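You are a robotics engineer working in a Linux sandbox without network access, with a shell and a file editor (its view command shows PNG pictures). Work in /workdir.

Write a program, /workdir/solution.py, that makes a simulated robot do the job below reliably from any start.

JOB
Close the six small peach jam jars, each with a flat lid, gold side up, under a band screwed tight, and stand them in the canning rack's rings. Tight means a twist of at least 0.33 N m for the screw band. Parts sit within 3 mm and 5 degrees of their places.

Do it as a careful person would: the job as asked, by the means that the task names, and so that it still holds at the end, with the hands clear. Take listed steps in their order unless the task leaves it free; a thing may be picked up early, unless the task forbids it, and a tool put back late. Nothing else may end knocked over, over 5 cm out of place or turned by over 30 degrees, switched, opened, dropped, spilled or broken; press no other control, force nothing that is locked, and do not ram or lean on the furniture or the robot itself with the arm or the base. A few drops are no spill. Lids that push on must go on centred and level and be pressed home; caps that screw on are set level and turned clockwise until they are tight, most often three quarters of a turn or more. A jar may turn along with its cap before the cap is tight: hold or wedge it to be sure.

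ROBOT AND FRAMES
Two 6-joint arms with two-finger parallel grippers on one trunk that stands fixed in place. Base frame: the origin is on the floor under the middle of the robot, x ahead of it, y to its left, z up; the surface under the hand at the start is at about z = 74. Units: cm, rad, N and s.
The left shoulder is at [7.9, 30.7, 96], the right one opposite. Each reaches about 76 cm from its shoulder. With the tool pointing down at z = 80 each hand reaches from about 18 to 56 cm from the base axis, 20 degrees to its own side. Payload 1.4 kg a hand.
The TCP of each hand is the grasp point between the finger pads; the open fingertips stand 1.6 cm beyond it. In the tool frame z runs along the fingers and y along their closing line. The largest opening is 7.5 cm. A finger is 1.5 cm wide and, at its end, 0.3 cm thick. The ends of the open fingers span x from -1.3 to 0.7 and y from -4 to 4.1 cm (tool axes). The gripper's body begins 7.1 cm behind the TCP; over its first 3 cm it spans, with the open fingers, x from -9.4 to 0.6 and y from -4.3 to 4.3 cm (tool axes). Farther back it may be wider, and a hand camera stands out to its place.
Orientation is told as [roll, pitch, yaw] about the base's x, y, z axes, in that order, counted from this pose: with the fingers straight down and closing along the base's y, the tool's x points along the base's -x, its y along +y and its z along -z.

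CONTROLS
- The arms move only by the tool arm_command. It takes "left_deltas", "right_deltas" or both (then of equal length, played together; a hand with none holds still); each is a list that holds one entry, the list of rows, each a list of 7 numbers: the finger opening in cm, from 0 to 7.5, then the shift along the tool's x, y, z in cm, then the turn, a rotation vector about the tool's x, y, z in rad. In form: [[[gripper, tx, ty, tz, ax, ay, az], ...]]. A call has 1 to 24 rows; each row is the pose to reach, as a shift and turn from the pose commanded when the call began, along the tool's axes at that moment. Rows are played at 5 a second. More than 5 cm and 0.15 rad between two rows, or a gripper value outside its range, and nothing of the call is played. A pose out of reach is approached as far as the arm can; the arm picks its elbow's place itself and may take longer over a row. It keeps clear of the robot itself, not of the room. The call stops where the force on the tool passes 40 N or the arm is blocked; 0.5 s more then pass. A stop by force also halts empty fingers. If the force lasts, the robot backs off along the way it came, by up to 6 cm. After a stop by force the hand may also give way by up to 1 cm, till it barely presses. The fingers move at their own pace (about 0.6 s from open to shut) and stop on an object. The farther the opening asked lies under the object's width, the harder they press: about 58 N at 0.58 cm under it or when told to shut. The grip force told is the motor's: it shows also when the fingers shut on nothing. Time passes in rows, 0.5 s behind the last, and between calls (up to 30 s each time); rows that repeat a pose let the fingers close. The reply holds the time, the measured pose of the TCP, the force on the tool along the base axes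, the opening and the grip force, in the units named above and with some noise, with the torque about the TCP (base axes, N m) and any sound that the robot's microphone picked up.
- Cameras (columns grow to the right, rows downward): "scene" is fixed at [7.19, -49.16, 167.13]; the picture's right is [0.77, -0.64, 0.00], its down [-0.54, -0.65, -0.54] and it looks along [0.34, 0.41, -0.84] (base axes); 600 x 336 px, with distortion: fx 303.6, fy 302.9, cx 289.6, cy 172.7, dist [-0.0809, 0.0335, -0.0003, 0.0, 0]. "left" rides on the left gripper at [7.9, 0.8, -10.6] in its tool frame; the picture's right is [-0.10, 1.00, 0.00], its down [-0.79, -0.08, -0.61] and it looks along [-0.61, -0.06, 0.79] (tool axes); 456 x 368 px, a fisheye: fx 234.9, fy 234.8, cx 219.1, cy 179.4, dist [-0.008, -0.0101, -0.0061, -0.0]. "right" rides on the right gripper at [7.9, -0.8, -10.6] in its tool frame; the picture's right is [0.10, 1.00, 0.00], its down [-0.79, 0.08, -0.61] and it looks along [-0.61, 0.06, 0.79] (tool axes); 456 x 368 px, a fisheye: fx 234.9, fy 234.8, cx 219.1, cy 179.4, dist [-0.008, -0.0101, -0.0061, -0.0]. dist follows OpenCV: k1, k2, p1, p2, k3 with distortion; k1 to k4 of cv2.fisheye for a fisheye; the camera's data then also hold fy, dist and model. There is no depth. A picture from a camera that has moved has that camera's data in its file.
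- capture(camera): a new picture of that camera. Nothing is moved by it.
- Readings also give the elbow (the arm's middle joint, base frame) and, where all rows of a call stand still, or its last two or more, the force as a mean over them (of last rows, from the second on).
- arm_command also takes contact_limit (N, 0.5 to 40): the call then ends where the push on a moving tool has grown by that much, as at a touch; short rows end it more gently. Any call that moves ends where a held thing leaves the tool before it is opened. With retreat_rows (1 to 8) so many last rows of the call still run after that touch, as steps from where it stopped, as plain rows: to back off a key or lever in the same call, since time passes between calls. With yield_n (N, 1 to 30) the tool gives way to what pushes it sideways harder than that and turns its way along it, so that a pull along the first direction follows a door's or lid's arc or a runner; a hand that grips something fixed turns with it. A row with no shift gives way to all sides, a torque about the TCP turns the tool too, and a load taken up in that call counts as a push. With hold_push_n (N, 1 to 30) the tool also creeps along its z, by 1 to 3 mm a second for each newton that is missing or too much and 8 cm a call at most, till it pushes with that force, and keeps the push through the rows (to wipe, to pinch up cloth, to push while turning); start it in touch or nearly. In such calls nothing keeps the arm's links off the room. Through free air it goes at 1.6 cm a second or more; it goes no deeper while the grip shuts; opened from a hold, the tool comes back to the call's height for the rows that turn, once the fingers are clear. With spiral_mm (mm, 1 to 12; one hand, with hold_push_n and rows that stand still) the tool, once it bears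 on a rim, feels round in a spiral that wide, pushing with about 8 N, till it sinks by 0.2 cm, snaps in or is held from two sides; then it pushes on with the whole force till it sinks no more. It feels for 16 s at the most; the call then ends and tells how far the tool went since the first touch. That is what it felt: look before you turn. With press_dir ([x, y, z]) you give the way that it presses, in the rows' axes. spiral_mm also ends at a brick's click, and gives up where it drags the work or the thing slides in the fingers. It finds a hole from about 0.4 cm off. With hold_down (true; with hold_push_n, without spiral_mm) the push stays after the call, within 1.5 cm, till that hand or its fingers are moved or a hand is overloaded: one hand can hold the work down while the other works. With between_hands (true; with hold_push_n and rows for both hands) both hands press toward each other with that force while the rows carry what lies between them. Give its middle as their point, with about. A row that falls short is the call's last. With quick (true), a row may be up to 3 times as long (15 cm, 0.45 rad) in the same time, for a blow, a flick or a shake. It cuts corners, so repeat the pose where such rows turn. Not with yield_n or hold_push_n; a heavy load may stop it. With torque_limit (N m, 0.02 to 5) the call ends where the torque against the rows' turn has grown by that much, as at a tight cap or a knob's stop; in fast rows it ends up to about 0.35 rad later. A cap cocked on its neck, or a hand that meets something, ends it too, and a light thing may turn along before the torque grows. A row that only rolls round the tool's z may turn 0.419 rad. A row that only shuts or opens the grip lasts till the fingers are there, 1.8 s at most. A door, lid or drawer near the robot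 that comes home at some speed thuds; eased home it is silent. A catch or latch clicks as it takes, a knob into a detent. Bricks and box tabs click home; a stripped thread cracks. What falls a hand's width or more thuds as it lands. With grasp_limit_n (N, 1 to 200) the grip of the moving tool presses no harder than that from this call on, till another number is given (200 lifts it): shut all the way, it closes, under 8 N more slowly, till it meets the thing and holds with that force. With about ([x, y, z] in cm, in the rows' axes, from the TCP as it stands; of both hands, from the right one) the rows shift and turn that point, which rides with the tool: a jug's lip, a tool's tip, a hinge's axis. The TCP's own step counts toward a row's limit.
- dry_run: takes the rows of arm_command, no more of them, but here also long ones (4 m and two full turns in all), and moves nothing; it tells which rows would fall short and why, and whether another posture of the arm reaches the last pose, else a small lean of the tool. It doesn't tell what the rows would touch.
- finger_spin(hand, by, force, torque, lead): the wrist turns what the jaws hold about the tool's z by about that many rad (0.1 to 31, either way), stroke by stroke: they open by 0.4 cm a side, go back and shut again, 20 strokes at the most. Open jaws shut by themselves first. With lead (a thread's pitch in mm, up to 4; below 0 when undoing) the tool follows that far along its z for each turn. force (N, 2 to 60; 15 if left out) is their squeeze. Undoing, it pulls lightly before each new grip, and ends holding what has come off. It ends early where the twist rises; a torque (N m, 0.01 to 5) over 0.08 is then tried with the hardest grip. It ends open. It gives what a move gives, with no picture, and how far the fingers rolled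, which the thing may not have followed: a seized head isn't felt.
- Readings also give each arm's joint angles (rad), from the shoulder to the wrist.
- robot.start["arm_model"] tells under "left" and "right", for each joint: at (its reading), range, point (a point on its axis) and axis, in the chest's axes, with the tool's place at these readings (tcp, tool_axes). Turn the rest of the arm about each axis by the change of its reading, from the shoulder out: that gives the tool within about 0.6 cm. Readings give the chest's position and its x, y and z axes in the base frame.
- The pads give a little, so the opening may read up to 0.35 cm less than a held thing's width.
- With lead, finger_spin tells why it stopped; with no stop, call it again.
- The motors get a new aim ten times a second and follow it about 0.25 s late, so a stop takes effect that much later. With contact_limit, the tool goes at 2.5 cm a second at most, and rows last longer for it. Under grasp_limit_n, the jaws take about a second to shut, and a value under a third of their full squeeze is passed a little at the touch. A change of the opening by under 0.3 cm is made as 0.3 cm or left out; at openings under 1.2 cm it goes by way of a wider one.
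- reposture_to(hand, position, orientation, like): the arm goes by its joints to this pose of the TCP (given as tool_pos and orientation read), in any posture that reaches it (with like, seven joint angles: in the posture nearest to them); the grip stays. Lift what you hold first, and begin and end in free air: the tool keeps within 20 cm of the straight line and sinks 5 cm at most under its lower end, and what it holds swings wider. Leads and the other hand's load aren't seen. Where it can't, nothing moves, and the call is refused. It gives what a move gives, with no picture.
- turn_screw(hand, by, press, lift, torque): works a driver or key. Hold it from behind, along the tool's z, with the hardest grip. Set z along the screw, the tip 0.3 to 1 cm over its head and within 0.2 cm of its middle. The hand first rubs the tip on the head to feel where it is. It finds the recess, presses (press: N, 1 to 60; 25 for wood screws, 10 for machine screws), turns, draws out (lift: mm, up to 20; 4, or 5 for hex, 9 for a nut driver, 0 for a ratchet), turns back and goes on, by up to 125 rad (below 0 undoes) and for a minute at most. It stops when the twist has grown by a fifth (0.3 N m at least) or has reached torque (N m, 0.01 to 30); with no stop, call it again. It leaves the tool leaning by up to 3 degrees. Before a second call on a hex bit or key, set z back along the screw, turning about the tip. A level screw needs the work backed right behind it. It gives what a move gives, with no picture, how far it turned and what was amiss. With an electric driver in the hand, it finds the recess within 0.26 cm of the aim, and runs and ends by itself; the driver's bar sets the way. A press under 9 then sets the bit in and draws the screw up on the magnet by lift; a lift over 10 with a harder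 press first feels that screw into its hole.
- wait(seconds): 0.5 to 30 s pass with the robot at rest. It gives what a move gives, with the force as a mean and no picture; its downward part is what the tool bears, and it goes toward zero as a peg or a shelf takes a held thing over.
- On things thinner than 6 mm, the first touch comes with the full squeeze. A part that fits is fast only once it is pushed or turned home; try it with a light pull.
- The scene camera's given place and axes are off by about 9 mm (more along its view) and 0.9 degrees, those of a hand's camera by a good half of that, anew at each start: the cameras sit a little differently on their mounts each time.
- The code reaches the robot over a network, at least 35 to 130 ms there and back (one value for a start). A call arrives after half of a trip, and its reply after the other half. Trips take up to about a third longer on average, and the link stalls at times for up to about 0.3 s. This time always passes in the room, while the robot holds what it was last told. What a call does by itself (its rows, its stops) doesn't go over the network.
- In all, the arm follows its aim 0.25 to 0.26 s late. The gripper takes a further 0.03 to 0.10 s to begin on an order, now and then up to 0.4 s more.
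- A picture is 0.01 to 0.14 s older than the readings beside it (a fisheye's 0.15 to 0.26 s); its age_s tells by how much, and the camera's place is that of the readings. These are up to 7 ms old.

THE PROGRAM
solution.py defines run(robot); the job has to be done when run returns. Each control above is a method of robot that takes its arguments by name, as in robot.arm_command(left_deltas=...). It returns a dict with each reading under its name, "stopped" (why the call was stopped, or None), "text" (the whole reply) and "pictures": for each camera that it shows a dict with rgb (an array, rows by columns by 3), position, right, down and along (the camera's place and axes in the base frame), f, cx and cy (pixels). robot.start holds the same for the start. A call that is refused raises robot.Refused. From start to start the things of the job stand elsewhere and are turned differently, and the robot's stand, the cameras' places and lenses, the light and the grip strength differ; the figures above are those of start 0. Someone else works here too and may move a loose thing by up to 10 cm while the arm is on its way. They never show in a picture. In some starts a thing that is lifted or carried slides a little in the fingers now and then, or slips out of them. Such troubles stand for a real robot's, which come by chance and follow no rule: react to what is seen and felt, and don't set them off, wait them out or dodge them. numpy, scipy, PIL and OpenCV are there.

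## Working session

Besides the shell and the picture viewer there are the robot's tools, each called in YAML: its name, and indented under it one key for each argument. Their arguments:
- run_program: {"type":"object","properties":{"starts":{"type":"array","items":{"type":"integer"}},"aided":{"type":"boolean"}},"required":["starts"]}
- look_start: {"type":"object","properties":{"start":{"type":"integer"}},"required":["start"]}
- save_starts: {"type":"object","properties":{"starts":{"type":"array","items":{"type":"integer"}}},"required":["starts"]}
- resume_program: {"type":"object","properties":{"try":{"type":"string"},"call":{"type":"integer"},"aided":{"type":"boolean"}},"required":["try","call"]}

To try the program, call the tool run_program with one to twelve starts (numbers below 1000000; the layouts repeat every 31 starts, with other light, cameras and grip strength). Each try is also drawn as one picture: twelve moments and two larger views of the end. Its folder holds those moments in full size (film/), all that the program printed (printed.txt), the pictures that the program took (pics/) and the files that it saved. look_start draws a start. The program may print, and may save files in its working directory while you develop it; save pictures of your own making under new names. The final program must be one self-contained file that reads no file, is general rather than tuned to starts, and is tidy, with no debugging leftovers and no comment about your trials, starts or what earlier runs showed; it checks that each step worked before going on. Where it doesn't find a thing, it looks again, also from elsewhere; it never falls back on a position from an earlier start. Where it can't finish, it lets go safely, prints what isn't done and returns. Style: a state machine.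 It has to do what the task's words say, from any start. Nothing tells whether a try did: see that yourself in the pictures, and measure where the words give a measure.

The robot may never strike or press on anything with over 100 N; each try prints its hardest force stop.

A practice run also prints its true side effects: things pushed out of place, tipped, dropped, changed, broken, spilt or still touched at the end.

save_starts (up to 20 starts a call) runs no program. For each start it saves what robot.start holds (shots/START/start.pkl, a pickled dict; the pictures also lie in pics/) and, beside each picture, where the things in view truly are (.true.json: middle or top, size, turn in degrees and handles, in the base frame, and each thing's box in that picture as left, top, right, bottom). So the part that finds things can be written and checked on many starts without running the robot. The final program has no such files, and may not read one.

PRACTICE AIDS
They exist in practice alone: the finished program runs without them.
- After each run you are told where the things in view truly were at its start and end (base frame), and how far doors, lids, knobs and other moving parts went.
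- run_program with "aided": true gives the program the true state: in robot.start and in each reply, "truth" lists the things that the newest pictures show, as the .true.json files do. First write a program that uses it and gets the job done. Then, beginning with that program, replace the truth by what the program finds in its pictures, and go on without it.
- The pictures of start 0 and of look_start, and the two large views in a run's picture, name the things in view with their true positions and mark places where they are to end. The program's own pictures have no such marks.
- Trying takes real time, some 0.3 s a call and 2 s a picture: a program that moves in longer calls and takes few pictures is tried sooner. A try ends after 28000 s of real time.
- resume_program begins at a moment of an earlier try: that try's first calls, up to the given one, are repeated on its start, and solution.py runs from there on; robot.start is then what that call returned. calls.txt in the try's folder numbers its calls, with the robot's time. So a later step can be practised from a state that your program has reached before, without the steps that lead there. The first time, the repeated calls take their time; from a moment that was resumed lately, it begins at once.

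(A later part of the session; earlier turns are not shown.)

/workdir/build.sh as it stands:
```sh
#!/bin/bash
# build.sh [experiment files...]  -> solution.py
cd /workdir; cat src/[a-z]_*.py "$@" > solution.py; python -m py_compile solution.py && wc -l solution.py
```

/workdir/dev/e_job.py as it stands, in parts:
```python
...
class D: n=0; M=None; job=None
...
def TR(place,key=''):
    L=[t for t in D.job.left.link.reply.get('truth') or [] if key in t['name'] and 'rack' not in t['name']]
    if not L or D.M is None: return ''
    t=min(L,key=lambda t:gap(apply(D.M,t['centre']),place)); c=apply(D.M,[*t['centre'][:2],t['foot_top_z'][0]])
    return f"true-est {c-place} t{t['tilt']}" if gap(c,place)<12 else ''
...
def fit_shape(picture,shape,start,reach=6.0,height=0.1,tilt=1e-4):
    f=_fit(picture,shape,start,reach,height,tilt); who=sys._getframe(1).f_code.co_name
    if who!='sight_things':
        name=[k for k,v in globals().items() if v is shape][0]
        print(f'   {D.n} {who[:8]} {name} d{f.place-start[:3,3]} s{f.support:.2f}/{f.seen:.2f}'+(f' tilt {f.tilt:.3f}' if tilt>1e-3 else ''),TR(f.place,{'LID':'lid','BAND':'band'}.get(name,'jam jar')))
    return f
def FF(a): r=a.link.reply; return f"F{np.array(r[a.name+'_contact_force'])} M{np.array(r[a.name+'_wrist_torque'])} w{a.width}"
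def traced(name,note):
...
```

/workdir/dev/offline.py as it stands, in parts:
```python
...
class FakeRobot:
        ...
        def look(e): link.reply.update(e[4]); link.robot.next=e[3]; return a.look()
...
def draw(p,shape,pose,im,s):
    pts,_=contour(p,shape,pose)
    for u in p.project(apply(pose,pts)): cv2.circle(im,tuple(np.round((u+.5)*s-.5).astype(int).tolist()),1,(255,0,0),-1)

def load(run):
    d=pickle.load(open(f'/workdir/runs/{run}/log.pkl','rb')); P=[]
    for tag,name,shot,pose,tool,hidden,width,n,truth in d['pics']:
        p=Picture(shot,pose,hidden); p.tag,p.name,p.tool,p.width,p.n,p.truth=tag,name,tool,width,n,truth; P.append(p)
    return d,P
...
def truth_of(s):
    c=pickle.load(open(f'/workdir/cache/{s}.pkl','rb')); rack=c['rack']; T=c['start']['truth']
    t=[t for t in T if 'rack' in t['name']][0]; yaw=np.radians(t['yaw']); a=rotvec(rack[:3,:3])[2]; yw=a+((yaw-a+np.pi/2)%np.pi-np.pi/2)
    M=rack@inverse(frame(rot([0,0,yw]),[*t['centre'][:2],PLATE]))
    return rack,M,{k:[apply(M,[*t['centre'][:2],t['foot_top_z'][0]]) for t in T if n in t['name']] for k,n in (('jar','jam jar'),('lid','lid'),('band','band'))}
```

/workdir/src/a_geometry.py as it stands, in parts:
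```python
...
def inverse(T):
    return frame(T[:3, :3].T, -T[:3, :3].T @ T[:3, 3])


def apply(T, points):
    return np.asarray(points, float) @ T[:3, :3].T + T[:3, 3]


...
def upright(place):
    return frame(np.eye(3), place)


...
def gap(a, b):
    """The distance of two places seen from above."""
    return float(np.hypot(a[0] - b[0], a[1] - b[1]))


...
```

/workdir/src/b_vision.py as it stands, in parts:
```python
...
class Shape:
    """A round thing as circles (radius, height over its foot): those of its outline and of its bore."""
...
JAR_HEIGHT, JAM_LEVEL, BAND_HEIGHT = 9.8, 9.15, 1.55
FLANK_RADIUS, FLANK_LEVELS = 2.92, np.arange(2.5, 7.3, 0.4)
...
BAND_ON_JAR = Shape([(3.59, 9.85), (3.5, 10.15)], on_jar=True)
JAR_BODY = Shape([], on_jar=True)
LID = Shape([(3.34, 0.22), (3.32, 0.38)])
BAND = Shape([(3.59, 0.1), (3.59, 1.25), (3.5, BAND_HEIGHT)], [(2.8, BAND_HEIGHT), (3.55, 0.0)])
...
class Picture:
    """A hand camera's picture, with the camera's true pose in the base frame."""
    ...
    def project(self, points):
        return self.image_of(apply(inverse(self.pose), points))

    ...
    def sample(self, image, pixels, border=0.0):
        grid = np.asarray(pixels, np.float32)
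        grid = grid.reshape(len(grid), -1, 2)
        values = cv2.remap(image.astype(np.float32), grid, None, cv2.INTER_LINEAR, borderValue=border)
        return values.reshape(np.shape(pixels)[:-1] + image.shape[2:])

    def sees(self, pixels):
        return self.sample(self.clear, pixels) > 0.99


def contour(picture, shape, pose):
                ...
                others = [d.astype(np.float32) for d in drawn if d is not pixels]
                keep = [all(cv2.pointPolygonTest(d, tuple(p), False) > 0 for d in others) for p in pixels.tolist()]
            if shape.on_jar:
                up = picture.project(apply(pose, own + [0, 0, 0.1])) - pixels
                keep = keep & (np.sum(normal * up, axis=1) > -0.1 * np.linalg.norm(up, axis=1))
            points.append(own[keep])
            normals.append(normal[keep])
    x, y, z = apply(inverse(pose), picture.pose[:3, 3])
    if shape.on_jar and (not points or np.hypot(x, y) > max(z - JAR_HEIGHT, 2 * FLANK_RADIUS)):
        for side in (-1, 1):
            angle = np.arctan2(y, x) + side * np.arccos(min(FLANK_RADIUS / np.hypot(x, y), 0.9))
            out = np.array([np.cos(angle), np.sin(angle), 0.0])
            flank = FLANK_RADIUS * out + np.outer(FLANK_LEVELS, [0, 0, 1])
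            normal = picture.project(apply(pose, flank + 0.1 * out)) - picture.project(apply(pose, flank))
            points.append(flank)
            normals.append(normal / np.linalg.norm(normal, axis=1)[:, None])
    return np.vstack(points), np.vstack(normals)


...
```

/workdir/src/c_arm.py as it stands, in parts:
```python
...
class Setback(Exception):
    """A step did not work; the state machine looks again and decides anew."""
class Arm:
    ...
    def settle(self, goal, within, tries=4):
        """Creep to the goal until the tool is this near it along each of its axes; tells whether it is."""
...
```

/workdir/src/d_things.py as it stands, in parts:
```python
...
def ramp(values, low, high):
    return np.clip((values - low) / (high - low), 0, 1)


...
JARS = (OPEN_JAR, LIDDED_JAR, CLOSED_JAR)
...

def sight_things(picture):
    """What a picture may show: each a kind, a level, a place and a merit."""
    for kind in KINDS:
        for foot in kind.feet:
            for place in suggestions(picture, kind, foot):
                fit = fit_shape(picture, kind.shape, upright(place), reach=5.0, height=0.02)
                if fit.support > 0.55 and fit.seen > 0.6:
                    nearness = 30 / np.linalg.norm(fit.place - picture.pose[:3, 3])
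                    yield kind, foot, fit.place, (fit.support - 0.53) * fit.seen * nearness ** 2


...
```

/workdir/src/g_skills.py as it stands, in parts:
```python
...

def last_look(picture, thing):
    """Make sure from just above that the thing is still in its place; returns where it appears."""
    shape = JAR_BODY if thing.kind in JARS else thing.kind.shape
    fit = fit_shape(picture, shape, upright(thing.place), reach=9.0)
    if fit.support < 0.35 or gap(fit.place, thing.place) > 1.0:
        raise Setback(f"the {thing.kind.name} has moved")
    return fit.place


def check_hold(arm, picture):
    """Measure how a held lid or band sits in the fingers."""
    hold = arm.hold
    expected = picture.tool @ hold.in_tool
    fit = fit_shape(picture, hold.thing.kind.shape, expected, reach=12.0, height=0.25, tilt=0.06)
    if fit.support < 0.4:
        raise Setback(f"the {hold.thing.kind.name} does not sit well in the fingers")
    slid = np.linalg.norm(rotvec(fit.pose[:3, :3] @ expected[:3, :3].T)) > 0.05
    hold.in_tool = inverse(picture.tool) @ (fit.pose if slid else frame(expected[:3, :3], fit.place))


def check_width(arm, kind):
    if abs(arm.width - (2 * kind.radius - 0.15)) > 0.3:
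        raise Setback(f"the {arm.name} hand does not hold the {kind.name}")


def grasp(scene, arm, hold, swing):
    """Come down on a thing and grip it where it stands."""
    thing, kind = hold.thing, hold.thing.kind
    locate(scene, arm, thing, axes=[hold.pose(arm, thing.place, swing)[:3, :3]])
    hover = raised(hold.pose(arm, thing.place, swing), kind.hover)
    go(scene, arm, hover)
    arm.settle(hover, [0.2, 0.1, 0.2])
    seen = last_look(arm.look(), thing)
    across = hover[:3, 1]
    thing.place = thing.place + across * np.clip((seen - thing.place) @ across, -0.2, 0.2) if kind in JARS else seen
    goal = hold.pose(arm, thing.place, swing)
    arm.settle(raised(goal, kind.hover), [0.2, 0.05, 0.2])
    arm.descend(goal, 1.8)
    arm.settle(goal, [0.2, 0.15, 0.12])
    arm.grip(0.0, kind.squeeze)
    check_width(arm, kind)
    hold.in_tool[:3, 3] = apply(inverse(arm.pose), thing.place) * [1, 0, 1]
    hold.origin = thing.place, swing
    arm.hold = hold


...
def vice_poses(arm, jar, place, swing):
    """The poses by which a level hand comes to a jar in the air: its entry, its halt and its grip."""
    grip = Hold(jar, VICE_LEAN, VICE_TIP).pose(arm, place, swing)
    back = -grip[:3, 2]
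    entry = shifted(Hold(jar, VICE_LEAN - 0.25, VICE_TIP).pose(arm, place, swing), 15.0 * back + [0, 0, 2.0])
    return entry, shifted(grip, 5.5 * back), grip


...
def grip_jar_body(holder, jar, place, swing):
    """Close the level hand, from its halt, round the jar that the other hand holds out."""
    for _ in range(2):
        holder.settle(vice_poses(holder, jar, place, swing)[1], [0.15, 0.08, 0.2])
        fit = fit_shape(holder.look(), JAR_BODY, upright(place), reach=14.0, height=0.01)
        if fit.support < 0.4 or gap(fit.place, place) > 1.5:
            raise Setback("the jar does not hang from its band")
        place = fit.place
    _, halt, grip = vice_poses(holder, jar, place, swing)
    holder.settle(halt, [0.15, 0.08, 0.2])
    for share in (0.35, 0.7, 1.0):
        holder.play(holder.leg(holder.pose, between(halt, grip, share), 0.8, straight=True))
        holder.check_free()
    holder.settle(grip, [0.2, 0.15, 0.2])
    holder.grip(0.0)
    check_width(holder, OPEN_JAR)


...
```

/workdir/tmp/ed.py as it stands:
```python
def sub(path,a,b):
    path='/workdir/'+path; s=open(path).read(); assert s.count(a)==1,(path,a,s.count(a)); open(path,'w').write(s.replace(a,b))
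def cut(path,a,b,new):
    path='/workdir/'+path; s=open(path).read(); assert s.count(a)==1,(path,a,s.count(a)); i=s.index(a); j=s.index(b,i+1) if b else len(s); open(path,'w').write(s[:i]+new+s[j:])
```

run_program:
  starts: [1]
  aided: true

```text
start 1: the program ran to its end; ended at 172 s after 94 calls; force stops 0; side effects: none; picture: runs/016_start1/film.png
truly, at the start (base frame, cm): canning rack middle [55.3, 13.9, 75.6], turned -92.0 degrees; small peach jam jar middle [48.9, 67.7, 78.9], turned -177.0 degrees; flat jam lid middle [49.9, -12.9, 76.0], turned -157.0 degrees; small peach jam jar middle [56.4, 49.6, 78.9], turned 75.0 degrees; flat jam lid middle [53.9, -22.1, 76.0], turned -157.0 degrees; small peach jam jar middle [35.6, 18.1, 78.9], turned -60.0 degrees; flat jam lid middle [57.8, -31.3, 76.0], turned -157.0 degrees; small peach jam jar middle [63.6, 64.4, 78.9], turned 80.0 degrees; flat jam lid middle [59.1, -8.9, 76.0], turned -157.0 degrees; small peach jam jar middle [62.0, 37.5, 78.9], turned -158.0 degrees; flat jam lid middle [63.1, -18.1, 76.0], turned -157.0 degrees; small peach jam jar middle [52.2, 37.4, 78.9], turned -3.0 degrees; flat jam lid middle [67.0, -27.3, 76.0], turned -157.0 degrees; screw band middle [35.5, -8.3, 74.8], turned 175.0 degrees; screw band middle [35.9, 33.7, 74.8], turned -51.0 degrees; screw band middle [38.0, 2.0, 74.8], turned 16.0 degrees
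truly, at the end (base frame, cm): canning rack middle [55.3, 13.9, 75.6], turned -92.0 degrees; small peach jam jar middle [48.9, 67.7, 78.9], turned -177.0 degrees; flat jam lid middle [49.8, -13.0, 76.0], turned -157.0 degrees; small peach jam jar middle [56.4, 49.6, 78.9], turned 75.0 degrees; flat jam lid middle [53.9, -22.1, 76.0], turned -157.0 degrees; small peach jam jar middle [38.8, -16.2, 78.9], turned -93.0 degrees; flat jam lid middle [57.8, -31.3, 76.0], turned -157.0 degrees; small peach jam jar middle [63.6, 64.4, 78.9], turned 80.0 degrees; flat jam lid middle [59.1, -8.9, 76.0], turned -157.0 degrees; small peach jam jar middle [62.0, 37.5, 78.9], turned -158.0 degrees; flat jam lid middle [63.1, -18.1, 76.0], turned -157.0 degrees; small peach jam jar middle [52.2, 37.4, 78.9], turned -3.0 degrees; flat jam lid middle [67.0, -27.3, 76.0], turned -157.0 degrees; screw band middle [35.5, -8.3, 74.8], turned 175.0 degrees; screw band middle [35.9, 33.7, 74.8], turned -51.0 degrees; screw band middle [38.0, 2.0, 74.8], turned 16.0 degrees
0 CALIBRATE 
8 SURVEY 
   {'open jar': 6, 'lid': 6, 'band': 6} ledge 16.2
41 SHIFT left open jar [35.36 18.46 74.  ] lean 0.45 0.0 > [ 38.86 -15.87  74.  ] 0.0
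   43 locate JAR d[-0.02 -0.09 -0.02] s0.84/1.00 true-est [ 0.09 -0.04  0.02] t0
   46 last_loo JAR_BODY d[ 0.04  0.09 -0.  ] s0.67/1.00 true-est [ 0.05 -0.13  0.02] t0
   51 grasp  [35.38 18.46 73.98] F[-2.1  0.6  1.1] M[-0.03 -0.13  0.03] w6.62
   52 lift  [35.17 18.47 75.94] F[ 0.   0.3 -5.8] M[-0.03 -0.02  0.  ] w6.62
61 PUT_LID right lid [ 50.31 -12.43  75.8 ] lean 0.30 0.0 > [ 38.83 -15.89  83.7 ] 0.0
   65 locate LID d[-0.18  0.11  0.03] s0.86/1.00 true-est [ 0.07 -0.14 -0.03] t0
   68 last_loo LID d[ 0.13 -0.18  0.06] s0.65/1.00 true-est [-0.07  0.04 -0.09] t0
   74 grasp  [ 50.31 -12.61  75.89] F[-1.   1.2  0.2] M[ 0.03  0.02 -0.03] w6.59
   75 lift  [ 50.14 -12.72  77.53] F[ 1.6  0.6 -1.9] M[0.01 0.03 0.01] w6.59
   76 check_ho LID d[ 0.21  0.09 -0.03] s0.57/1.00 tilt 0.013 true-est [-0.24  0.08 -0.2 ] t1
   78 locate JAR d[ 0.26  0.14 -0.02] s0.78/1.00 true-est [ 0.06 -0.18  0.02] t0
   78 check_ho LID d[-0.12 -0.03  0.08] s0.74/1.00 tilt 0.009 true-est [ 0.04 -0.26 -0.2 ] t1
   80 last_loo JAR_BODY d[ 0.92  0.49 -0.  ] s0.42/1.00 true-est [-0.87 -0.67  0.02] t0
put_lid: the open jar has moved
80 RECOVER 
94 SURVEY 
calls 94 setbacks 1
```

```bash
cd /workdir && rm -f .gitignore && mkdir -p bak && tar czf bak/$(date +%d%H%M).tgz src dev tmp/*.py && cat >> dev/offline.py <<'E'
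def loadrun(run):
    d=pickle.load(open(f'/workdir/runs/{run}/log.pkl','rb')); d['run']=run; return d
def pic(d,n):
    "picture of call n of a Job run"
    _,name,who,pose,tool,width,truth=[p for p in d['pics'] if p[0]==n][0]
    k=sorted(glob.glob(f"/workdir/runs/{d['run']}/pics/*_*.json")); f=[x for x in k if int(x.split('/')[-1].split('_')[0])==n and name in x and 'true' not in x][0]
    shot=json.load(open(f)); shot['rgb']=cv2.imread(f[:-4]+'png')[...,::-1].copy()
    p=Picture(shot,pose,d['hidden'][name]); p.tool,p.who,p.name,p.truth,p.n=tool,who,name,truth,n; return p
def show(p,items=(),s=2,box=None):
    im=cv2.resize(p.rgb[...,::-1],None,fx=s,fy=s,interpolation=cv2.INTER_CUBIC)
    for shape,pose in items: draw(p,shape,pose if np.ndim(pose)==2 else upright(np.array(pose,float)),im,s)
    return im if box is None else im[box[1]*s:box[3]*s,box[0]*s:box[2]*s]
def truepos(d,p,key,near):
    L=[apply(d['M'],[*t['centre'][:2],t['foot_top_z'][0]]) for t in p.truth if key in t['name']]; return min(L,key=lambda c:gap(c,near))
E
cat > tmp/t37.py <<'E'
exec(open('dev/offline.py').read())
d=loadrun('016_start1'); ims=[]
for n in (46,78,80):
    p=pic(d,n); ims.append(show(p,[(JAR_BODY,truepos(d,p,'jam jar',[37,18 if n<50 else -16]))],2,(120,10,330,300)))
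cv2.imwrite('tmp/a.png',np.hstack(ims))
E
python tmp/t37.py
```

```text
Traceback (most recent call last):
  File "/workdir/tmp/t37.py", line 4, in <module>
    p=pic(d,n); ims.append(show(p,[(JAR_BODY,truepos(d,p,'jam jar',[37,18 if n<50 else -16]))],2,(120,10,330,300)))
  File "<string>", line 39, in pic
IndexError: list index out of range
```

View /workdir/tmp/a.png

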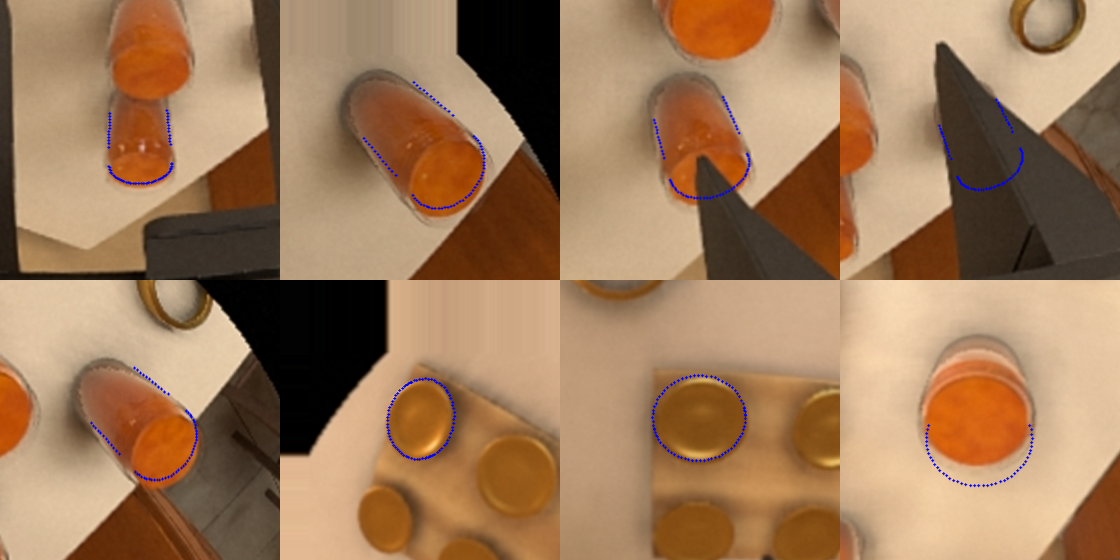

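```bash
cd /workdir && ls runs/016_start1/pics | grep png | tr '\n' ' '; python -c "
import pickle;d=pickle.load(open('runs/016_start1/log.pkl','rb'));print([p[0] for p in d['pics']])"
```

```text
000_left.png 000_right.png 000_scene.png 005_left.png 009_right.png 013_left.png 015_left.png 018_left.png 021_left.png 023_left.png 025_left.png 030_left.png 033_left.png 035_left.png 039_right.png 042_right.png 045_right.png 047_right.png 050_right.png 052_right.png 057_left.png 060_left.png 084_right.png 088_right.png 097_right.png 100_right.png 102_right.png [4, 7, 10, 12, 14, 16, 18, 20, 23, 25, 27, 30, 32, 34, 36, 38, 40, 43, 46, 65, 68, 76, 78, 80]
```

```bash
cd /workdir && python - <<'E'
exec(open('/workdir/tmp/ed.py').read())
cut('dev/offline.py',"    k=sorted(glob.glob(","    shot=json.load",'''    k=sorted((x for x in glob.glob(f"/workdir/runs/{d['run']}/pics/*_*.json") if 'true' not in x),key=lambda x:int(x.split('/')[-1].split('_')[0])); f=k[[p[0] for p in d['pics']].index(n)-len(d['pics'])]
''')
E
python tmp/t37.py; sed -n '78,81p' runs/016_start1/calls.txt
```

```text
78 146.4 s capture
79 148.3 s arm_command
80 148.8 s capture
81 150.4 s arm_command
```

View /workdir/tmp/a.png

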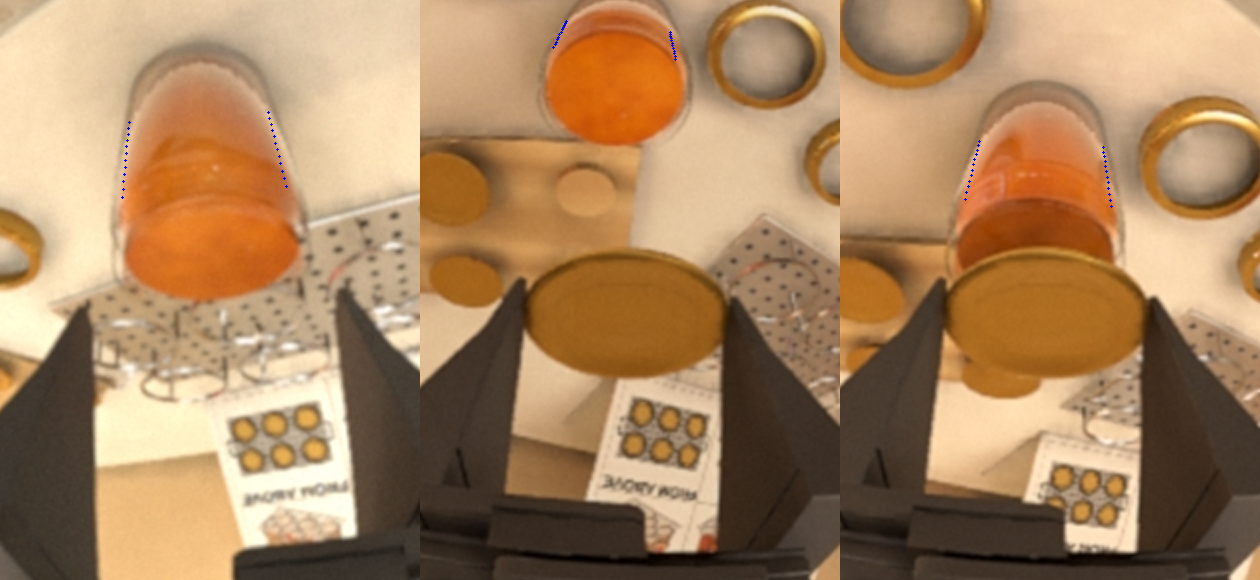

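```bash
cd /workdir && python - <<'E'
exec(open('/workdir/tmp/ed.py').read())
sub('src/b_vision.py',"JAR_BODY = Shape([], on_jar=True)\n","")
sub('src/b_vision.py',"(not points or np.hypot(x, y) > max(z - JAR_HEIGHT, 2 * FLANK_RADIUS))","np.hypot(x, y) > max(z - JAR_HEIGHT, 2 * FLANK_RADIUS)")
sub('src/b_vision.py',"np.arccos(min(FLANK_RADIUS / np.hypot(x, y), 0.9))","np.arccos(FLANK_RADIUS / np.hypot(x, y))")
sub('src/d_things.py',"def sight_things",'''def find_jam(picture, place):
    """A jar's place, mended sideways by the jam that shows through its glass; None if it does not stand there."""
    near = (picture.pose[:3, 3] - place) * [1, 1, 0]
    near /= np.linalg.norm(near)
    side, steps = np.cross([0, 0, 1], near), np.arange(-5.0, 5.01, 0.05)
    jam = ramp(picture.colour, 0.1, 0.3) * ramp(picture.redness, 0.34, 0.42)
    across = place + steps[:, None, None] * side + np.outer([3.0, 4.0, 5.0], [0, 0, 1])
    bare = steps[picture.sample(jam, picture.project(across)).mean(axis=1) < 0.5]
    low, high = bare[bare < 0].max(initial=-5.0), bare[bare >= 0].min(initial=5.0)
    foot, before = picture.sample(jam, picture.project(place + [1.5 * near + [0, 0, 1.5], 4.5 * near])[:, None])[:, 0]
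    if min(-low, high) < 1.6 or min(-low, high) > 3.8 or foot < 0.5 or before > 0.8:
        return None
    return place + side * (low + high) / 2 if high - low < 7.0 else place


def sight_things''')
cut('src/g_skills.py',"def last_look","def check_width",'''def last_look(picture, thing):
    """Make sure from just above that the thing is still in its place; returns that place as it now appears."""
    if thing.kind in JARS:
        place = find_jam(picture, thing.place)
    else:
        fit = fit_shape(picture, thing.kind.shape, upright(thing.place), reach=9.0, height=0.05)
        place = fit.place if fit.support > 0.35 else None
    if place is None or gap(place, thing.place) > 0.8:
        raise Setback(f"the {thing.kind.name} has moved")
    return place


def check_hold(arm, picture):
    """Measure how a held lid or band sits in the fingers."""
    hold, shape = arm.hold, arm.hold.thing.kind.shape
    expected = picture.tool @ hold.in_tool
    fit = fit_shape(picture, shape, expected, reach=12.0, height=0.03)
    if fit.support < 0.5 or gap(fit.place, expected[:3, 3]) > 0.3:
        slid = fit_shape(picture, shape, expected, reach=14.0, height=0.4, tilt=0.1)
        fit = slid if slid.support > fit.support + 0.05 else fit
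    if fit.support < 0.35:
        raise Setback(f"the {hold.thing.kind.name} does not sit well in the fingers")
    hold.in_tool = inverse(picture.tool) @ fit.pose


''')
cut('src/g_skills.py',"    seen = last_look(arm.look(), thing)","    goal = hold.pose(arm, thing.place, swing)\n    arm.settle(raised","    thing.place = (thing.place + last_look(arm.look(), thing)) / 2\n")
cut('src/g_skills.py',"    for _ in range(2):\n        holder.settle(vice","    _, halt, grip = vice",'''    holder.settle(vice_poses(holder, jar, place, swing)[1], [0.15, 0.08, 0.2])
    place = find_jam(holder.look(), place)
    if place is None:
        raise Setback("the jar does not hang from its band")
''')
sub('dev/e_job.py',"def FF(a)",'''_jam=find_jam
def find_jam(p,place):
    r=_jam(p,place); print(f'   {D.n} jam',None if r is None else f"{r-place} {TR(r,'jam jar')}"); return r
def FF(a)''')
E
cat > tmp/t37.py <<'E'
exec(open('dev/offline.py').read())
d=loadrun('016_start1'); ims=[]
for n in (46,78,80):
    p=pic(d,n); t=truepos(d,p,'jam jar',[37,18 if n<50 else -16])
    print(n,[None if (r:=find_jam(p,t+[*e,0])) is None else (r-t)[:2].round(2).tolist() for e in ((0,0),(0,.5),(0,2),(0,-2),(2,0),(-2,0),(3,0),(-3,0))])
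for run,tags in (('012_start9',('h5','h10')),):
    dd,P=load(run); rack,M,T=truth_of(9)
    for p in P:
        if isinstance(p.tag,tuple) and p.tag[0] in tags:
            t=min(T['jar'],key=lambda c:gap(c,p.tag[1])); print(p.tag[0],[None if (r:=find_jam(p,t+[*e,0])) is None else (r-t)[:2].round(2).tolist() for e in ((0,0),(0,.5),(0,2),(0,-2),(2,0),(-2,0),(3,0),(-3,0))])
E
python tmp/t37.py; echo '{"resume":["016_start1",61],"stop":{"survey":0}}' > dev/cfg.json; ./build.sh dev/e_job.py
```

```text
46 [[0.02, 0.05], None, None, None, [2.0, 0.0], None, [3.0, 0.0], None]
78 [[-0.09, 0.21], [0.13, 0.23], [0.89, 0.67], None, [2.0, 0.0], None, [3.0, 0.0], None]
80 [None, None, None, None, [2.0, 0.0], None, [3.0, 0.0], None]
h10 [None, None, None, None, None, None, None, None]
h5 [[0.01, 0.02], [-0.21, 0.19], None, None, [1.39, -1.0], None, [2.2, -1.41], None]
1852 solution.py
```

resume_program:
  try: "016_start1"
  call: 61
  aided: true

```text
start 1: the program ran to its end; ended at 169 s after 30 calls; force stops 0; side effects: none; picture: runs/017_start1/film.png
truly, at the start (base frame, cm): canning rack middle [55.3, 13.9, 75.6], turned -92.0 degrees; small peach jam jar middle [48.9, 67.7, 78.9], turned -177.0 degrees; flat jam lid middle [49.9, -12.9, 76.0], turned -157.0 degrees; small peach jam jar middle [56.4, 49.6, 78.9], turned 75.0 degrees; flat jam lid middle [53.9, -22.1, 76.0], turned -157.0 degrees; small peach jam jar middle [35.6, 18.1, 78.9], turned -60.0 degrees; flat jam lid middle [57.8, -31.3, 76.0], turned -157.0 degrees; small peach jam jar middle [63.6, 64.4, 78.9], turned 80.0 degrees; flat jam lid middle [59.1, -8.9, 76.0], turned -157.0 degrees; small peach jam jar middle [62.0, 37.5, 78.9], turned -158.0 degrees; flat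 jam lid middle [63.1, -18.1, 76.0], turned -157.0 degrees; small peach jam jar middle [52.2, 37.4, 78.9], turned -3.0 degrees; flat jam lid middle [67.0, -27.3, 76.0], turned -157.0 degrees; screw band middle [35.5, -8.3, 74.8], turned 175.0 degrees; screw band middle [35.9, 33.7, 74.8], turned -51.0 degrees; screw band middle [38.0, 2.0, 74.8], turned 16.0 degrees
truly, at the end (base frame, cm): canning rack middle [55.3, 13.9, 75.6], turned -92.0 degrees; small peach jam jar middle [48.9, 67.7, 78.9], turned -177.0 degrees; flat jam lid middle [49.9, -12.8, 76.0], turned -157.0 degrees; small peach jam jar middle [56.4, 49.6, 78.9], turned 75.0 degrees; flat jam lid middle [53.9, -22.1, 76.0], turned -157.0 degrees; small peach jam jar middle [38.8, -16.2, 78.9], turned -93.0 degrees; flat jam lid middle [57.8, -31.3, 76.0], turned -157.0 degrees; small peach jam jar middle [63.6, 64.4, 78.9], turned 80.0 degrees; flat jam lid middle [59.1, -8.9, 76.0], turned -157.0 degrees; small peach jam jar middle [62.0, 37.5, 78.9], turned -158.0 degrees; flat jam lid middle [63.1, -18.1, 76.0], turned -157.0 degrees; small peach jam jar middle [52.2, 37.4, 78.9], turned -3.0 degrees; flat jam lid middle [67.0, -27.3, 76.0], turned -157.0 degrees; screw band middle [35.5, -8.3, 74.8], turned 175.0 degrees; screw band middle [35.9, 33.7, 74.8], turned -51.0 degrees; screw band middle [38.0, 2.0, 74.8], turned 16.0 degrees
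61 PUT_LID right lid [ 50.31 -12.43  75.8 ] lean 0.30 0.0 > [ 38.83 -15.89  83.7 ] 0.0
   65 locate LID d[-0.18  0.09  0.02] s0.82/1.00 true-est [ 0.06 -0.11 -0.02] t0
   68 last_loo LID d[ 0.25 -0.01  0.02] s0.73/1.00 true-est [-0.18 -0.1  -0.04] t0
   74 grasp  [ 50.25 -12.32  75.83] F[ 0.  -0.5  1.2] M[0.01 0.06 0.01] w6.56
   75 lift  [ 49.97 -12.55  77.35] F[ 0.6  0.5 -0.2] M[-0.02 -0.03  0.01] w6.56
   76 check_ho LID d[ 0.16  0.08 -0.  ] s0.61/1.00 true-est [-0.23  0.01 -0.15] t1
   78 locate JAR d[ 0.26  0.17 -0.02] s0.73/1.00 true-est [ 0.06 -0.21  0.02] t0
   78 check_ho LID d[-0.1  -0.02  0.01] s0.74/1.00 true-est [-0.02 -0.26 -0.18] t0
   80 jam None
put_lid: the open jar has moved
80 RECOVER 
91 SURVEY 
calls 91 setbacks 1
```

```bash
cd /workdir && cat > tmp/t38.py <<'E'
exec(open('dev/offline.py').read())
L=[]
d=loadrun('016_start1')
for n in (46,78,80):
    p=pic(d,n); L.append((n,p,truepos(d,p,'jam jar',[37,18 if n<50 else -16])))
dd,P=load('012_start9'); rack,M,T=truth_of(9)
for p in P:
    if isinstance(p.tag,tuple) and p.tag[0] in ('h5','h10'): L.append((p.tag[0],p,min(T['jar'],key=lambda c:gap(c,p.tag[1]))))
for n,p,t in L:
    near=(p.pose[:3,3]-t)*[1,1,0]; near/=np.linalg.norm(near); side=np.cross([0,0,1],near)
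    pts=np.array([t+r*near for r in (5,4,3.4)]+[t+2.9*near+[0,0,z] for z in (0.5,1,1.5,2,3,4,6)]); u=p.project(pts)[:,None]
    print(n,'cam',p.pose[:3,3]-t,'\n  col',p.sample(p.colour,u).ravel(),'\n  red',p.sample(p.redness,u).ravel(),p.sees(u).all())
    u=p.project(t+np.arange(-4,4.1,.5)[:,None]*side+[0,0,5])[:,None]; print('  side',p.sample(p.colour,u).ravel())
E
python tmp/t38.py
```

```text
46 cam [-11.38   4.8   18.35] 
  col [0.05 0.05 0.04 0.05 0.09 0.15 0.12 0.18 0.26 0.39] 
  red [0.41 0.42 0.39 0.33 0.45 0.48 0.52 0.52 0.54 0.53] True
  side [0.06 0.05 0.21 0.57 0.58 0.6  0.58 0.37 0.6  0.59 0.61 0.72 0.59 0.43 0.14 0.05 0.05]
78 cam [-8.02 -3.36 27.78] 
  col [0.   0.   0.   0.04 0.05 0.06 0.06 0.08 0.07 0.18] 
  red [0.   0.   0.   0.29 0.3  0.32 0.37 0.4  0.39 0.53] False
  side [-0.    0.17  0.57  0.73  0.73  0.72  0.73  0.74  0.75  0.78  0.81  0.85  0.83  0.65  0.23  0.08  0.08]
80 cam [-10.94  -5.36  21.23] 
  col [0.   0.02 0.01 0.03 0.04 0.06 0.1  0.08 0.16 0.34] 
  red [0.21 0.25 0.21 0.24 0.26 0.34 0.39 0.44 0.48 0.53] True
  side [0.01 0.01 0.27 0.5  0.56 0.64 0.65 0.64 0.62 0.64 0.67 0.32 0.4  0.33 0.25 0.1  0.11]
h10 cam [-11.05   7.84  17.56] 
  col [0. 0. 0. 0. 0. 0. 0. 0. 0. 0.] 
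  red [0. 0. 0. 0. 0. 0. 0. 0. 0. 0.] False
  side [0.08 0.07 0.16 0.3  0.39 0.37 0.54 0.55 0.53 0.57 0.62 0.72 0.35 0.25 0.03 0.02 0.01]
h5 cam [-11.08   7.98  12.44] 
  col [0.   0.   0.   0.   0.   0.   0.2  0.26 0.37 0.6 ] 
  red [0.   0.   0.   0.   0.   0.   0.46 0.49 0.52 0.52] False
  side [0.03 0.03 0.18 0.31 0.51 0.4  0.53 0.6  0.62 0.64 0.65 0.81 0.59 0.3  0.1  0.01 0.05]
```

```bash
cd /workdir && python - <<'E'
exec(open('/workdir/tmp/ed.py').read())
sub('src/d_things.py',"place + [1.5 * near + [0, 0, 1.5], 4.5 * near]","place + [[0, 0, 2.5], 3.0 * near]")
sub('src/d_things.py',"[3.0, 4.0, 5.0]","[4.0, 5.0, 6.0]")
sub('src/d_things.py',"before > 0.8","before > 0.7")
E
python tmp/t37.py;  ./build.sh dev/e_job.py
```

```text
46 [[0.03, 0.07], [-0.16, 0.08], None, None, [2.0, 0.0], None, [3.0, 0.0], None]
78 [[-0.08, 0.18], [0.14, 0.21], [0.9, 0.65], None, None, None, None, None]
80 [[-0.0, 0.0], [0.24, 0.06], None, None, [2.0, 0.0], None, [3.0, 0.0], None]
h10 [None, None, None, None, [1.45, -0.92], None, [3.0, 0.0], None]
h5 [[0.03, 0.04], [-0.2, 0.21], None, None, [1.43, -0.94], None, [2.24, -1.35], None]
1852 solution.py
```

resume_program:
  try: "016_start1"
  call: 61
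  aided: true

```text
start 1: the program ran to its end; ended at 209 s after 58 calls; force stops 0; side effects: none; picture: runs/018_start1/film.png
truly, at the start (base frame, cm): canning rack middle [55.3, 13.9, 75.6], turned -92.0 degrees; small peach jam jar middle [48.9, 67.7, 78.9], turned -177.0 degrees; flat jam lid middle [49.9, -12.9, 76.0], turned -157.0 degrees; small peach jam jar middle [56.4, 49.6, 78.9], turned 75.0 degrees; flat jam lid middle [53.9, -22.1, 76.0], turned -157.0 degrees; small peach jam jar middle [35.6, 18.1, 78.9], turned -60.0 degrees; flat jam lid middle [57.8, -31.3, 76.0], turned -157.0 degrees; small peach jam jar middle [63.6, 64.4, 78.9], turned 80.0 degrees; flat jam lid middle [59.1, -8.9, 76.0], turned -157.0 degrees; small peach jam jar middle [62.0, 37.5, 78.9], turned -158.0 degrees; flat jam lid middle [63.1, -18.1, 76.0], turned -157.0 degrees; small peach jam jar middle [52.2, 37.4, 78.9], turned -3.0 degrees; flat jam lid middle [67.0, -27.3, 76.0], turned -157.0 degrees; screw band middle [35.5, -8.3, 74.8], turned 175.0 degrees; screw band middle [35.9, 33.7, 74.8], turned -51.0 degrees; screw band middle [38.0, 2.0, 74.8], turned 16.0 degrees
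truly, at the end (base frame, cm): canning rack middle [55.3, 13.9, 75.6], turned -92.0 degrees; small peach jam jar middle [48.9, 67.7, 78.9], turned -177.0 degrees; flat jam lid middle [38.8, -16.2, 83.8], turned -155.0 degrees; small peach jam jar middle [56.4, 49.6, 78.9], turned 75.0 degrees; flat jam lid middle [53.9, -22.1, 76.0], turned -157.0 degrees; small peach jam jar middle [38.8, -16.2, 78.9], turned -93.0 degrees; flat jam lid middle [57.8, -31.3, 76.0], turned -157.0 degrees; small peach jam jar middle [63.6, 64.4, 78.9], turned 80.0 degrees; flat jam lid middle [59.1, -8.9, 76.0], turned -157.0 degrees; small peach jam jar middle [62.0, 37.5, 78.9], turned -158.0 degrees; flat jam lid middle [63.1, -18.1, 76.0], turned -157.0 degrees; small peach jam jar middle [52.2, 37.4, 78.9], turned -3.0 degrees; flat jam lid middle [67.0, -27.3, 76.0], turned -157.0 degrees; screw band middle [35.5, -8.3, 74.8], turned 175.0 degrees; screw band middle [35.9, 33.7, 74.8], turned -51.0 degrees; screw band middle [37.9, 2.1, 74.8], turned 16.0 degrees
61 PUT_LID right lid [ 50.31 -12.43  75.8 ] lean 0.30 0.0 > [ 38.83 -15.89  83.7 ] 0.0
   65 locate LID d[-0.13  0.06  0.02] s0.81/1.00 true-est [ 0.02 -0.09 -0.02] t0
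   68 last_loo LID d[ 0.23 -0.03  0.02] s0.55/1.00 true-est [-0.21 -0.05 -0.04] t0
   71 grasp  [ 50.31 -12.42  75.83] F[ 0.1  0.9 -0.5] M[-0.01  0.03 -0.01] w6.56
   72 lift  [ 49.88 -12.47  77.65] F[-0.2 -0.8 -0.4] M[ 0.   -0.01  0.01] w6.56
   73 check_ho LID d[0.27 0.13 0.01] s0.64/1.00 true-est [-0.26 -0.12 -0.16] t1
   73 check_ho LID d[0.11 0.06 0.06] s0.76/1.00 tilt 0.006 true-est [-0.09 -0.05 -0.22] t1
   75 locate JAR d[0.24 0.14 0.  ] s0.70/1.00 true-est [ 0.08 -0.17 -0.  ] t0
   75 check_ho LID d[ 0.02 -0.   -0.01] s0.69/1.00 true-est [ 0.02 -0.21 -0.23] t1
   77 jam [ 0.08 -0.15  0.  ] true-est [-0.01 -0.02 -0.  ] t0
   80 hover_over  [ 39.04 -15.73  84.29] F[-1.5 -0.3 -1.3] M[-0.01 -0.03 -0.02] w6.56
   85 locate LID_ON_JAR d[-0.15  0.05  0.05] s0.98/1.00 true-est [ 0.23 -0.23 -0.05] t0
85 PUT_BAND 
   87 locate BAND d[-0.1   0.08  0.05] s0.89/1.00 true-est [ 0.16 -0.15 -0.05] t0
   93 last_loo BAND d[ 0.1  -0.07 -0.  ] s0.80/1.00 true-est [ 0.06 -0.08 -0.05] t0
   97 grasp  [37.95  2.4  74.05] F[ 0.1 -0.1  1.7] M[0. 0. 0.] w7.14
   98 lift  [37.64  2.06 75.54] F[ 0.8 -0.4 -0.2] M[-0.01  0.03  0.02] w7.14
   99 check_ho BAND d[-0.04 -0.02 -0.  ] s0.78/0.91 true-est [ 0.08  0.02 -0.24] t1
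   101 locate LID_ON_JAR d[ 0.05 -0.34  0.13] s0.94/1.00 true-est [ 0.18  0.12 -0.18] t0
   101 check_ho BAND d[0.01 0.01 0.  ] s0.85/0.90 true-est [ 0.01  0.   -0.29] t1
   103 jam None
put_band: the jar with a lid has moved
103 RECOVER 
119 SURVEY 
calls 119 setbacks 1
```

```bash
cd /workdir && cat > tmp/v.py <<'E'
# v.py run scale box n n n ...
exec(open('dev/offline.py').read())
d=loadrun(sys.argv[1]); s=int(sys.argv[2]); box=None if sys.argv[3]=='-' else tuple(map(int,sys.argv[3].split(',')))
ims=[show(pic(d,int(n)),[],s,box) for n in sys.argv[4:]]
per=max(1,1400//ims[0].shape[1]); ims+=[0*ims[0]]*(-len(ims)%per if len(ims)>per else 0)
cv2.imwrite('tmp/a.png',np.vstack([np.hstack(ims[i:i+per]) for i in range(0,len(ims),per)]))
E
python tmp/v.py 018_start1 2 130,0,320,220 93 101 103
```

```text
(no output)
```

View /workdir/tmp/a.png

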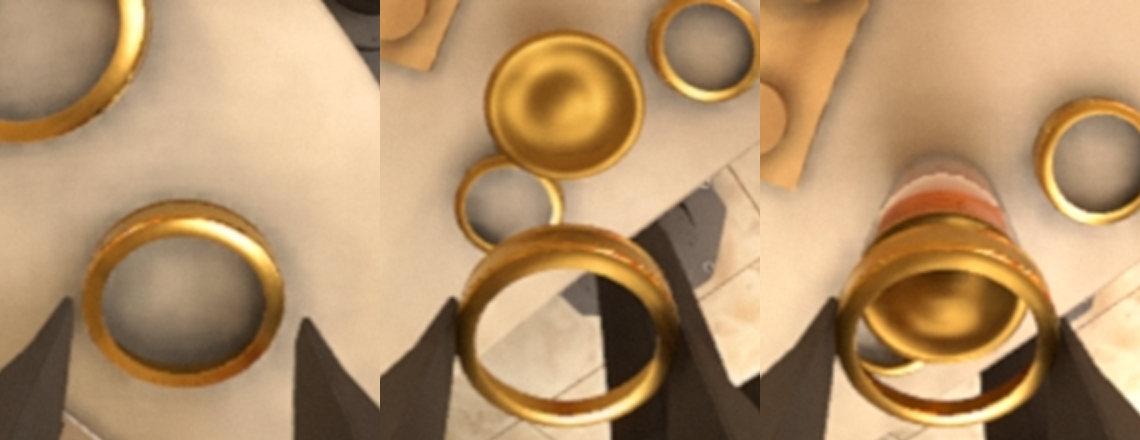

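```bash
cd /workdir && python - <<'E'
exec(open('/workdir/tmp/ed.py').read())
cut('src/g_skills.py',"    if thing.kind in JARS:\n        place = find_jam","def check_hold",'''    fit = fit_shape(picture, thing.kind.shape, upright(thing.place), reach=9.0, height=0.05)
    if fit.support > 0.35 and gap(fit.place, thing.place) < (0.35 if thing.kind in JARS else 0.8):
        return fit.place
    place = find_jam(picture, thing.place) if thing.kind in JARS else None
    if place is None or gap(place, thing.place) > 0.8:
        raise Setback(f"the {thing.kind.name} has moved")
    return place


''')
E
echo '{"resume":["018_start1",85],"stop":{"survey":0}}' > dev/cfg.json; ./build.sh dev/e_job.py
```

```text
1851 solution.py
```

resume_program:
  try: "018_start1"
  call: 85
  aided: true

```text
start 1: the program ran to its end; ended at 260 s after 59 calls; force stops 0; side effects: none; picture: runs/019_start1/film.png
truly, at the start (base frame, cm): canning rack middle [55.3, 13.9, 75.6], turned -92.0 degrees; small peach jam jar middle [48.9, 67.7, 78.9], turned -177.0 degrees; flat jam lid middle [49.9, -12.9, 76.0], turned -157.0 degrees; small peach jam jar middle [56.4, 49.6, 78.9], turned 75.0 degrees; flat jam lid middle [53.9, -22.1, 76.0], turned -157.0 degrees; small peach jam jar middle [35.6, 18.1, 78.9], turned -60.0 degrees; flat jam lid middle [57.8, -31.3, 76.0], turned -157.0 degrees; small peach jam jar middle [63.6, 64.4, 78.9], turned 80.0 degrees; flat jam lid middle [59.1, -8.9, 76.0], turned -157.0 degrees; small peach jam jar middle [62.0, 37.5, 78.9], turned -158.0 degrees; flat jam lid middle [63.1, -18.1, 76.0], turned -157.0 degrees; small peach jam jar middle [52.2, 37.4, 78.9], turned -3.0 degrees; flat jam lid middle [67.0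, -27.3, 76.0], turned -157.0 degrees; screw band middle [35.5, -8.3, 74.8], turned 175.0 degrees; screw band middle [35.9, 33.7, 74.8], turned -51.0 degrees; screw band middle [38.0, 2.0, 74.8], turned 16.0 degrees
truly, at the end (base frame, cm): canning rack middle [55.3, 13.9, 75.6], turned -92.0 degrees; small peach jam jar middle [48.9, 67.7, 78.9], turned -177.0 degrees; flat jam lid middle [38.6, -16.5, 83.8], turned 150.0 degrees; small peach jam jar middle [56.4, 49.6, 78.9], turned 75.0 degrees; flat jam lid middle [53.9, -22.1, 76.0], turned -157.0 degrees; small peach jam jar middle [38.6, -16.4, 78.9], turned -147.0 degrees; flat jam lid middle [57.8, -31.3, 76.0], turned -157.0 degrees; small peach jam jar middle [63.6, 64.4, 78.9], turned 80.0 degrees; flat jam lid middle [59.1, -8.9, 76.0], turned -157.0 degrees; small peach jam jar middle [62.0, 37.5, 78.9], turned -158.0 degrees; flat jam lid middle [63.1, -18.1, 76.0], turned -157.0 degrees; small peach jam jar middle [52.2, 37.4, 78.9], turned -3.0 degrees; flat jam lid middle [67.0, -27.3, 76.0], turned -157.0 degrees; screw band middle [35.5, -8.3, 74.8], turned 175.0 degrees; screw band middle [35.9, 33.7, 74.8], turned -51.0 degrees; screw band middle [38.6, -16.4, 83.8], turned -114.0 degrees
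85 PUT_BAND 
   87 locate BAND d[-0.11  0.07  0.05] s0.86/1.00 true-est [ 0.17 -0.14 -0.05] t0
   93 last_loo BAND d[ 0.07 -0.05 -0.01] s0.73/1.00 true-est [ 0.1  -0.09 -0.04] t0
   99 grasp  [37.9   2.42 74.04] F[-0.3 -0.3 -0.5] M[ 0.   -0.02  0.04] w7.14
   100 lift  [37.79  2.14 75.99] F[ 0.2  0.6 -0.6] M[ 0.   -0.02 -0.01] w7.14
   101 check_ho BAND d[-0.01 -0.   -0.01] s0.83/0.90 true-est [ 0.11  0.02 -0.19] t1
   103 locate LID_ON_JAR d[ 0.05 -0.34  0.13] s0.94/1.00 true-est [ 0.18  0.12 -0.18] t0
   103 check_ho BAND d[0.01 0.01 0.  ] s0.85/0.90 true-est [ 0.05  0.08 -0.22] t1
   105 last_loo LID_ON_JAR d[0.05 0.02 0.  ] s0.55/1.00 true-est [ 0.12  0.09 -0.18] t0
   111 hover_over  [ 38.86 -15.98  84.48] F[-0.2 -0.6 -0.3] M[ 0.02 -0.01  0.02] w7.14
   115 press_down 83.2973350110358 [ 38.62 -16.03  83.3 ] F[-1.1  0.8  8. ] M[-0.09 -0.08  0.03] w7.1
   117 turn_band 0.2846486085451261 [ 38.27 -16.03  83.01] F[-3.1  0.4  9.5] M[-0.09 -0.17 -0.01] w7.1
sank 0.2846486085451261 8.835529500588706
   118 ease_off  [ 38.29 -15.93  83.14] F[-1.7  0.1  1. ] M[-0.02 -0.04  0.01] w7.1
118 SCREW_TIGHT 
   119 lift  [ 38.97 -16.1   76.02] F[-0.3 -0.1 -4.1] M[ 0.01 -0.02 -0.02] w7.1
   130 jam None
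screw_tight: the jar does not hang from its band
134 RECOVER 
144 SURVEY 
calls 144 setbacks 1
```

```bash
cd /workdir && cat > tmp/t39.py <<'E'
exec(open('dev/offline.py').read())
d=loadrun('019_start1'); p=pic(d,130); print([(t['name'],t['centre']) for t in p.truth], p.tool[:3,3])
im=show(p,[],1); col=cv2.cvtColor((np.clip(p.colour,0,1)*255).astype(np.uint8),cv2.COLOR_GRAY2BGR); red=cv2.cvtColor((np.clip(p.redness,0,1)*255).astype(np.uint8),cv2.COLOR_GRAY2BGR)
cv2.imwrite('tmp/a.png',np.hstack([im,col,red]))
E
python tmp/t39.py; ls runs/019_start1/film
```

```text
[('canning rack', [55.3, 13.9, 75.6]), ('small peach jam jar', [48.9, 67.7, 78.9]), ('flat jam lid', [33.6, -26.2, 95.2]), ('small peach jam jar', [56.4, 49.6, 78.9]), ('flat jam lid', [53.9, -22.1, 76.0]), ('small peach jam jar', [33.7, -26.2, 90.3]), ('flat jam lid', [57.8, -31.3, 76.0]), ('small peach jam jar', [63.6, 64.4, 78.9]), ('flat jam lid', [59.1, -8.9, 76.0]), ('small peach jam jar', [62.0, 37.5, 78.9]), ('flat jam lid', [63.1, -18.1, 76.0]), ('small peach jam jar', [52.2, 37.4, 78.9]), ('flat jam lid', [67.0, -27.3, 76.0]), ('screw band', [35.5, -8.3, 74.8]), ('screw band', [35.9, 33.7, 74.8]), ('screw band', [33.7, -26.3, 95.2])] [ 32.07 -20.    87.97]
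00_116s.png
01_124s.png
02_138s.png
03_146s.png
04_154s.png
05_162s.png
06_181s.png
07_192s.png
08_204s.png
09_218s.png
10_247s.png
11_260s.png
```

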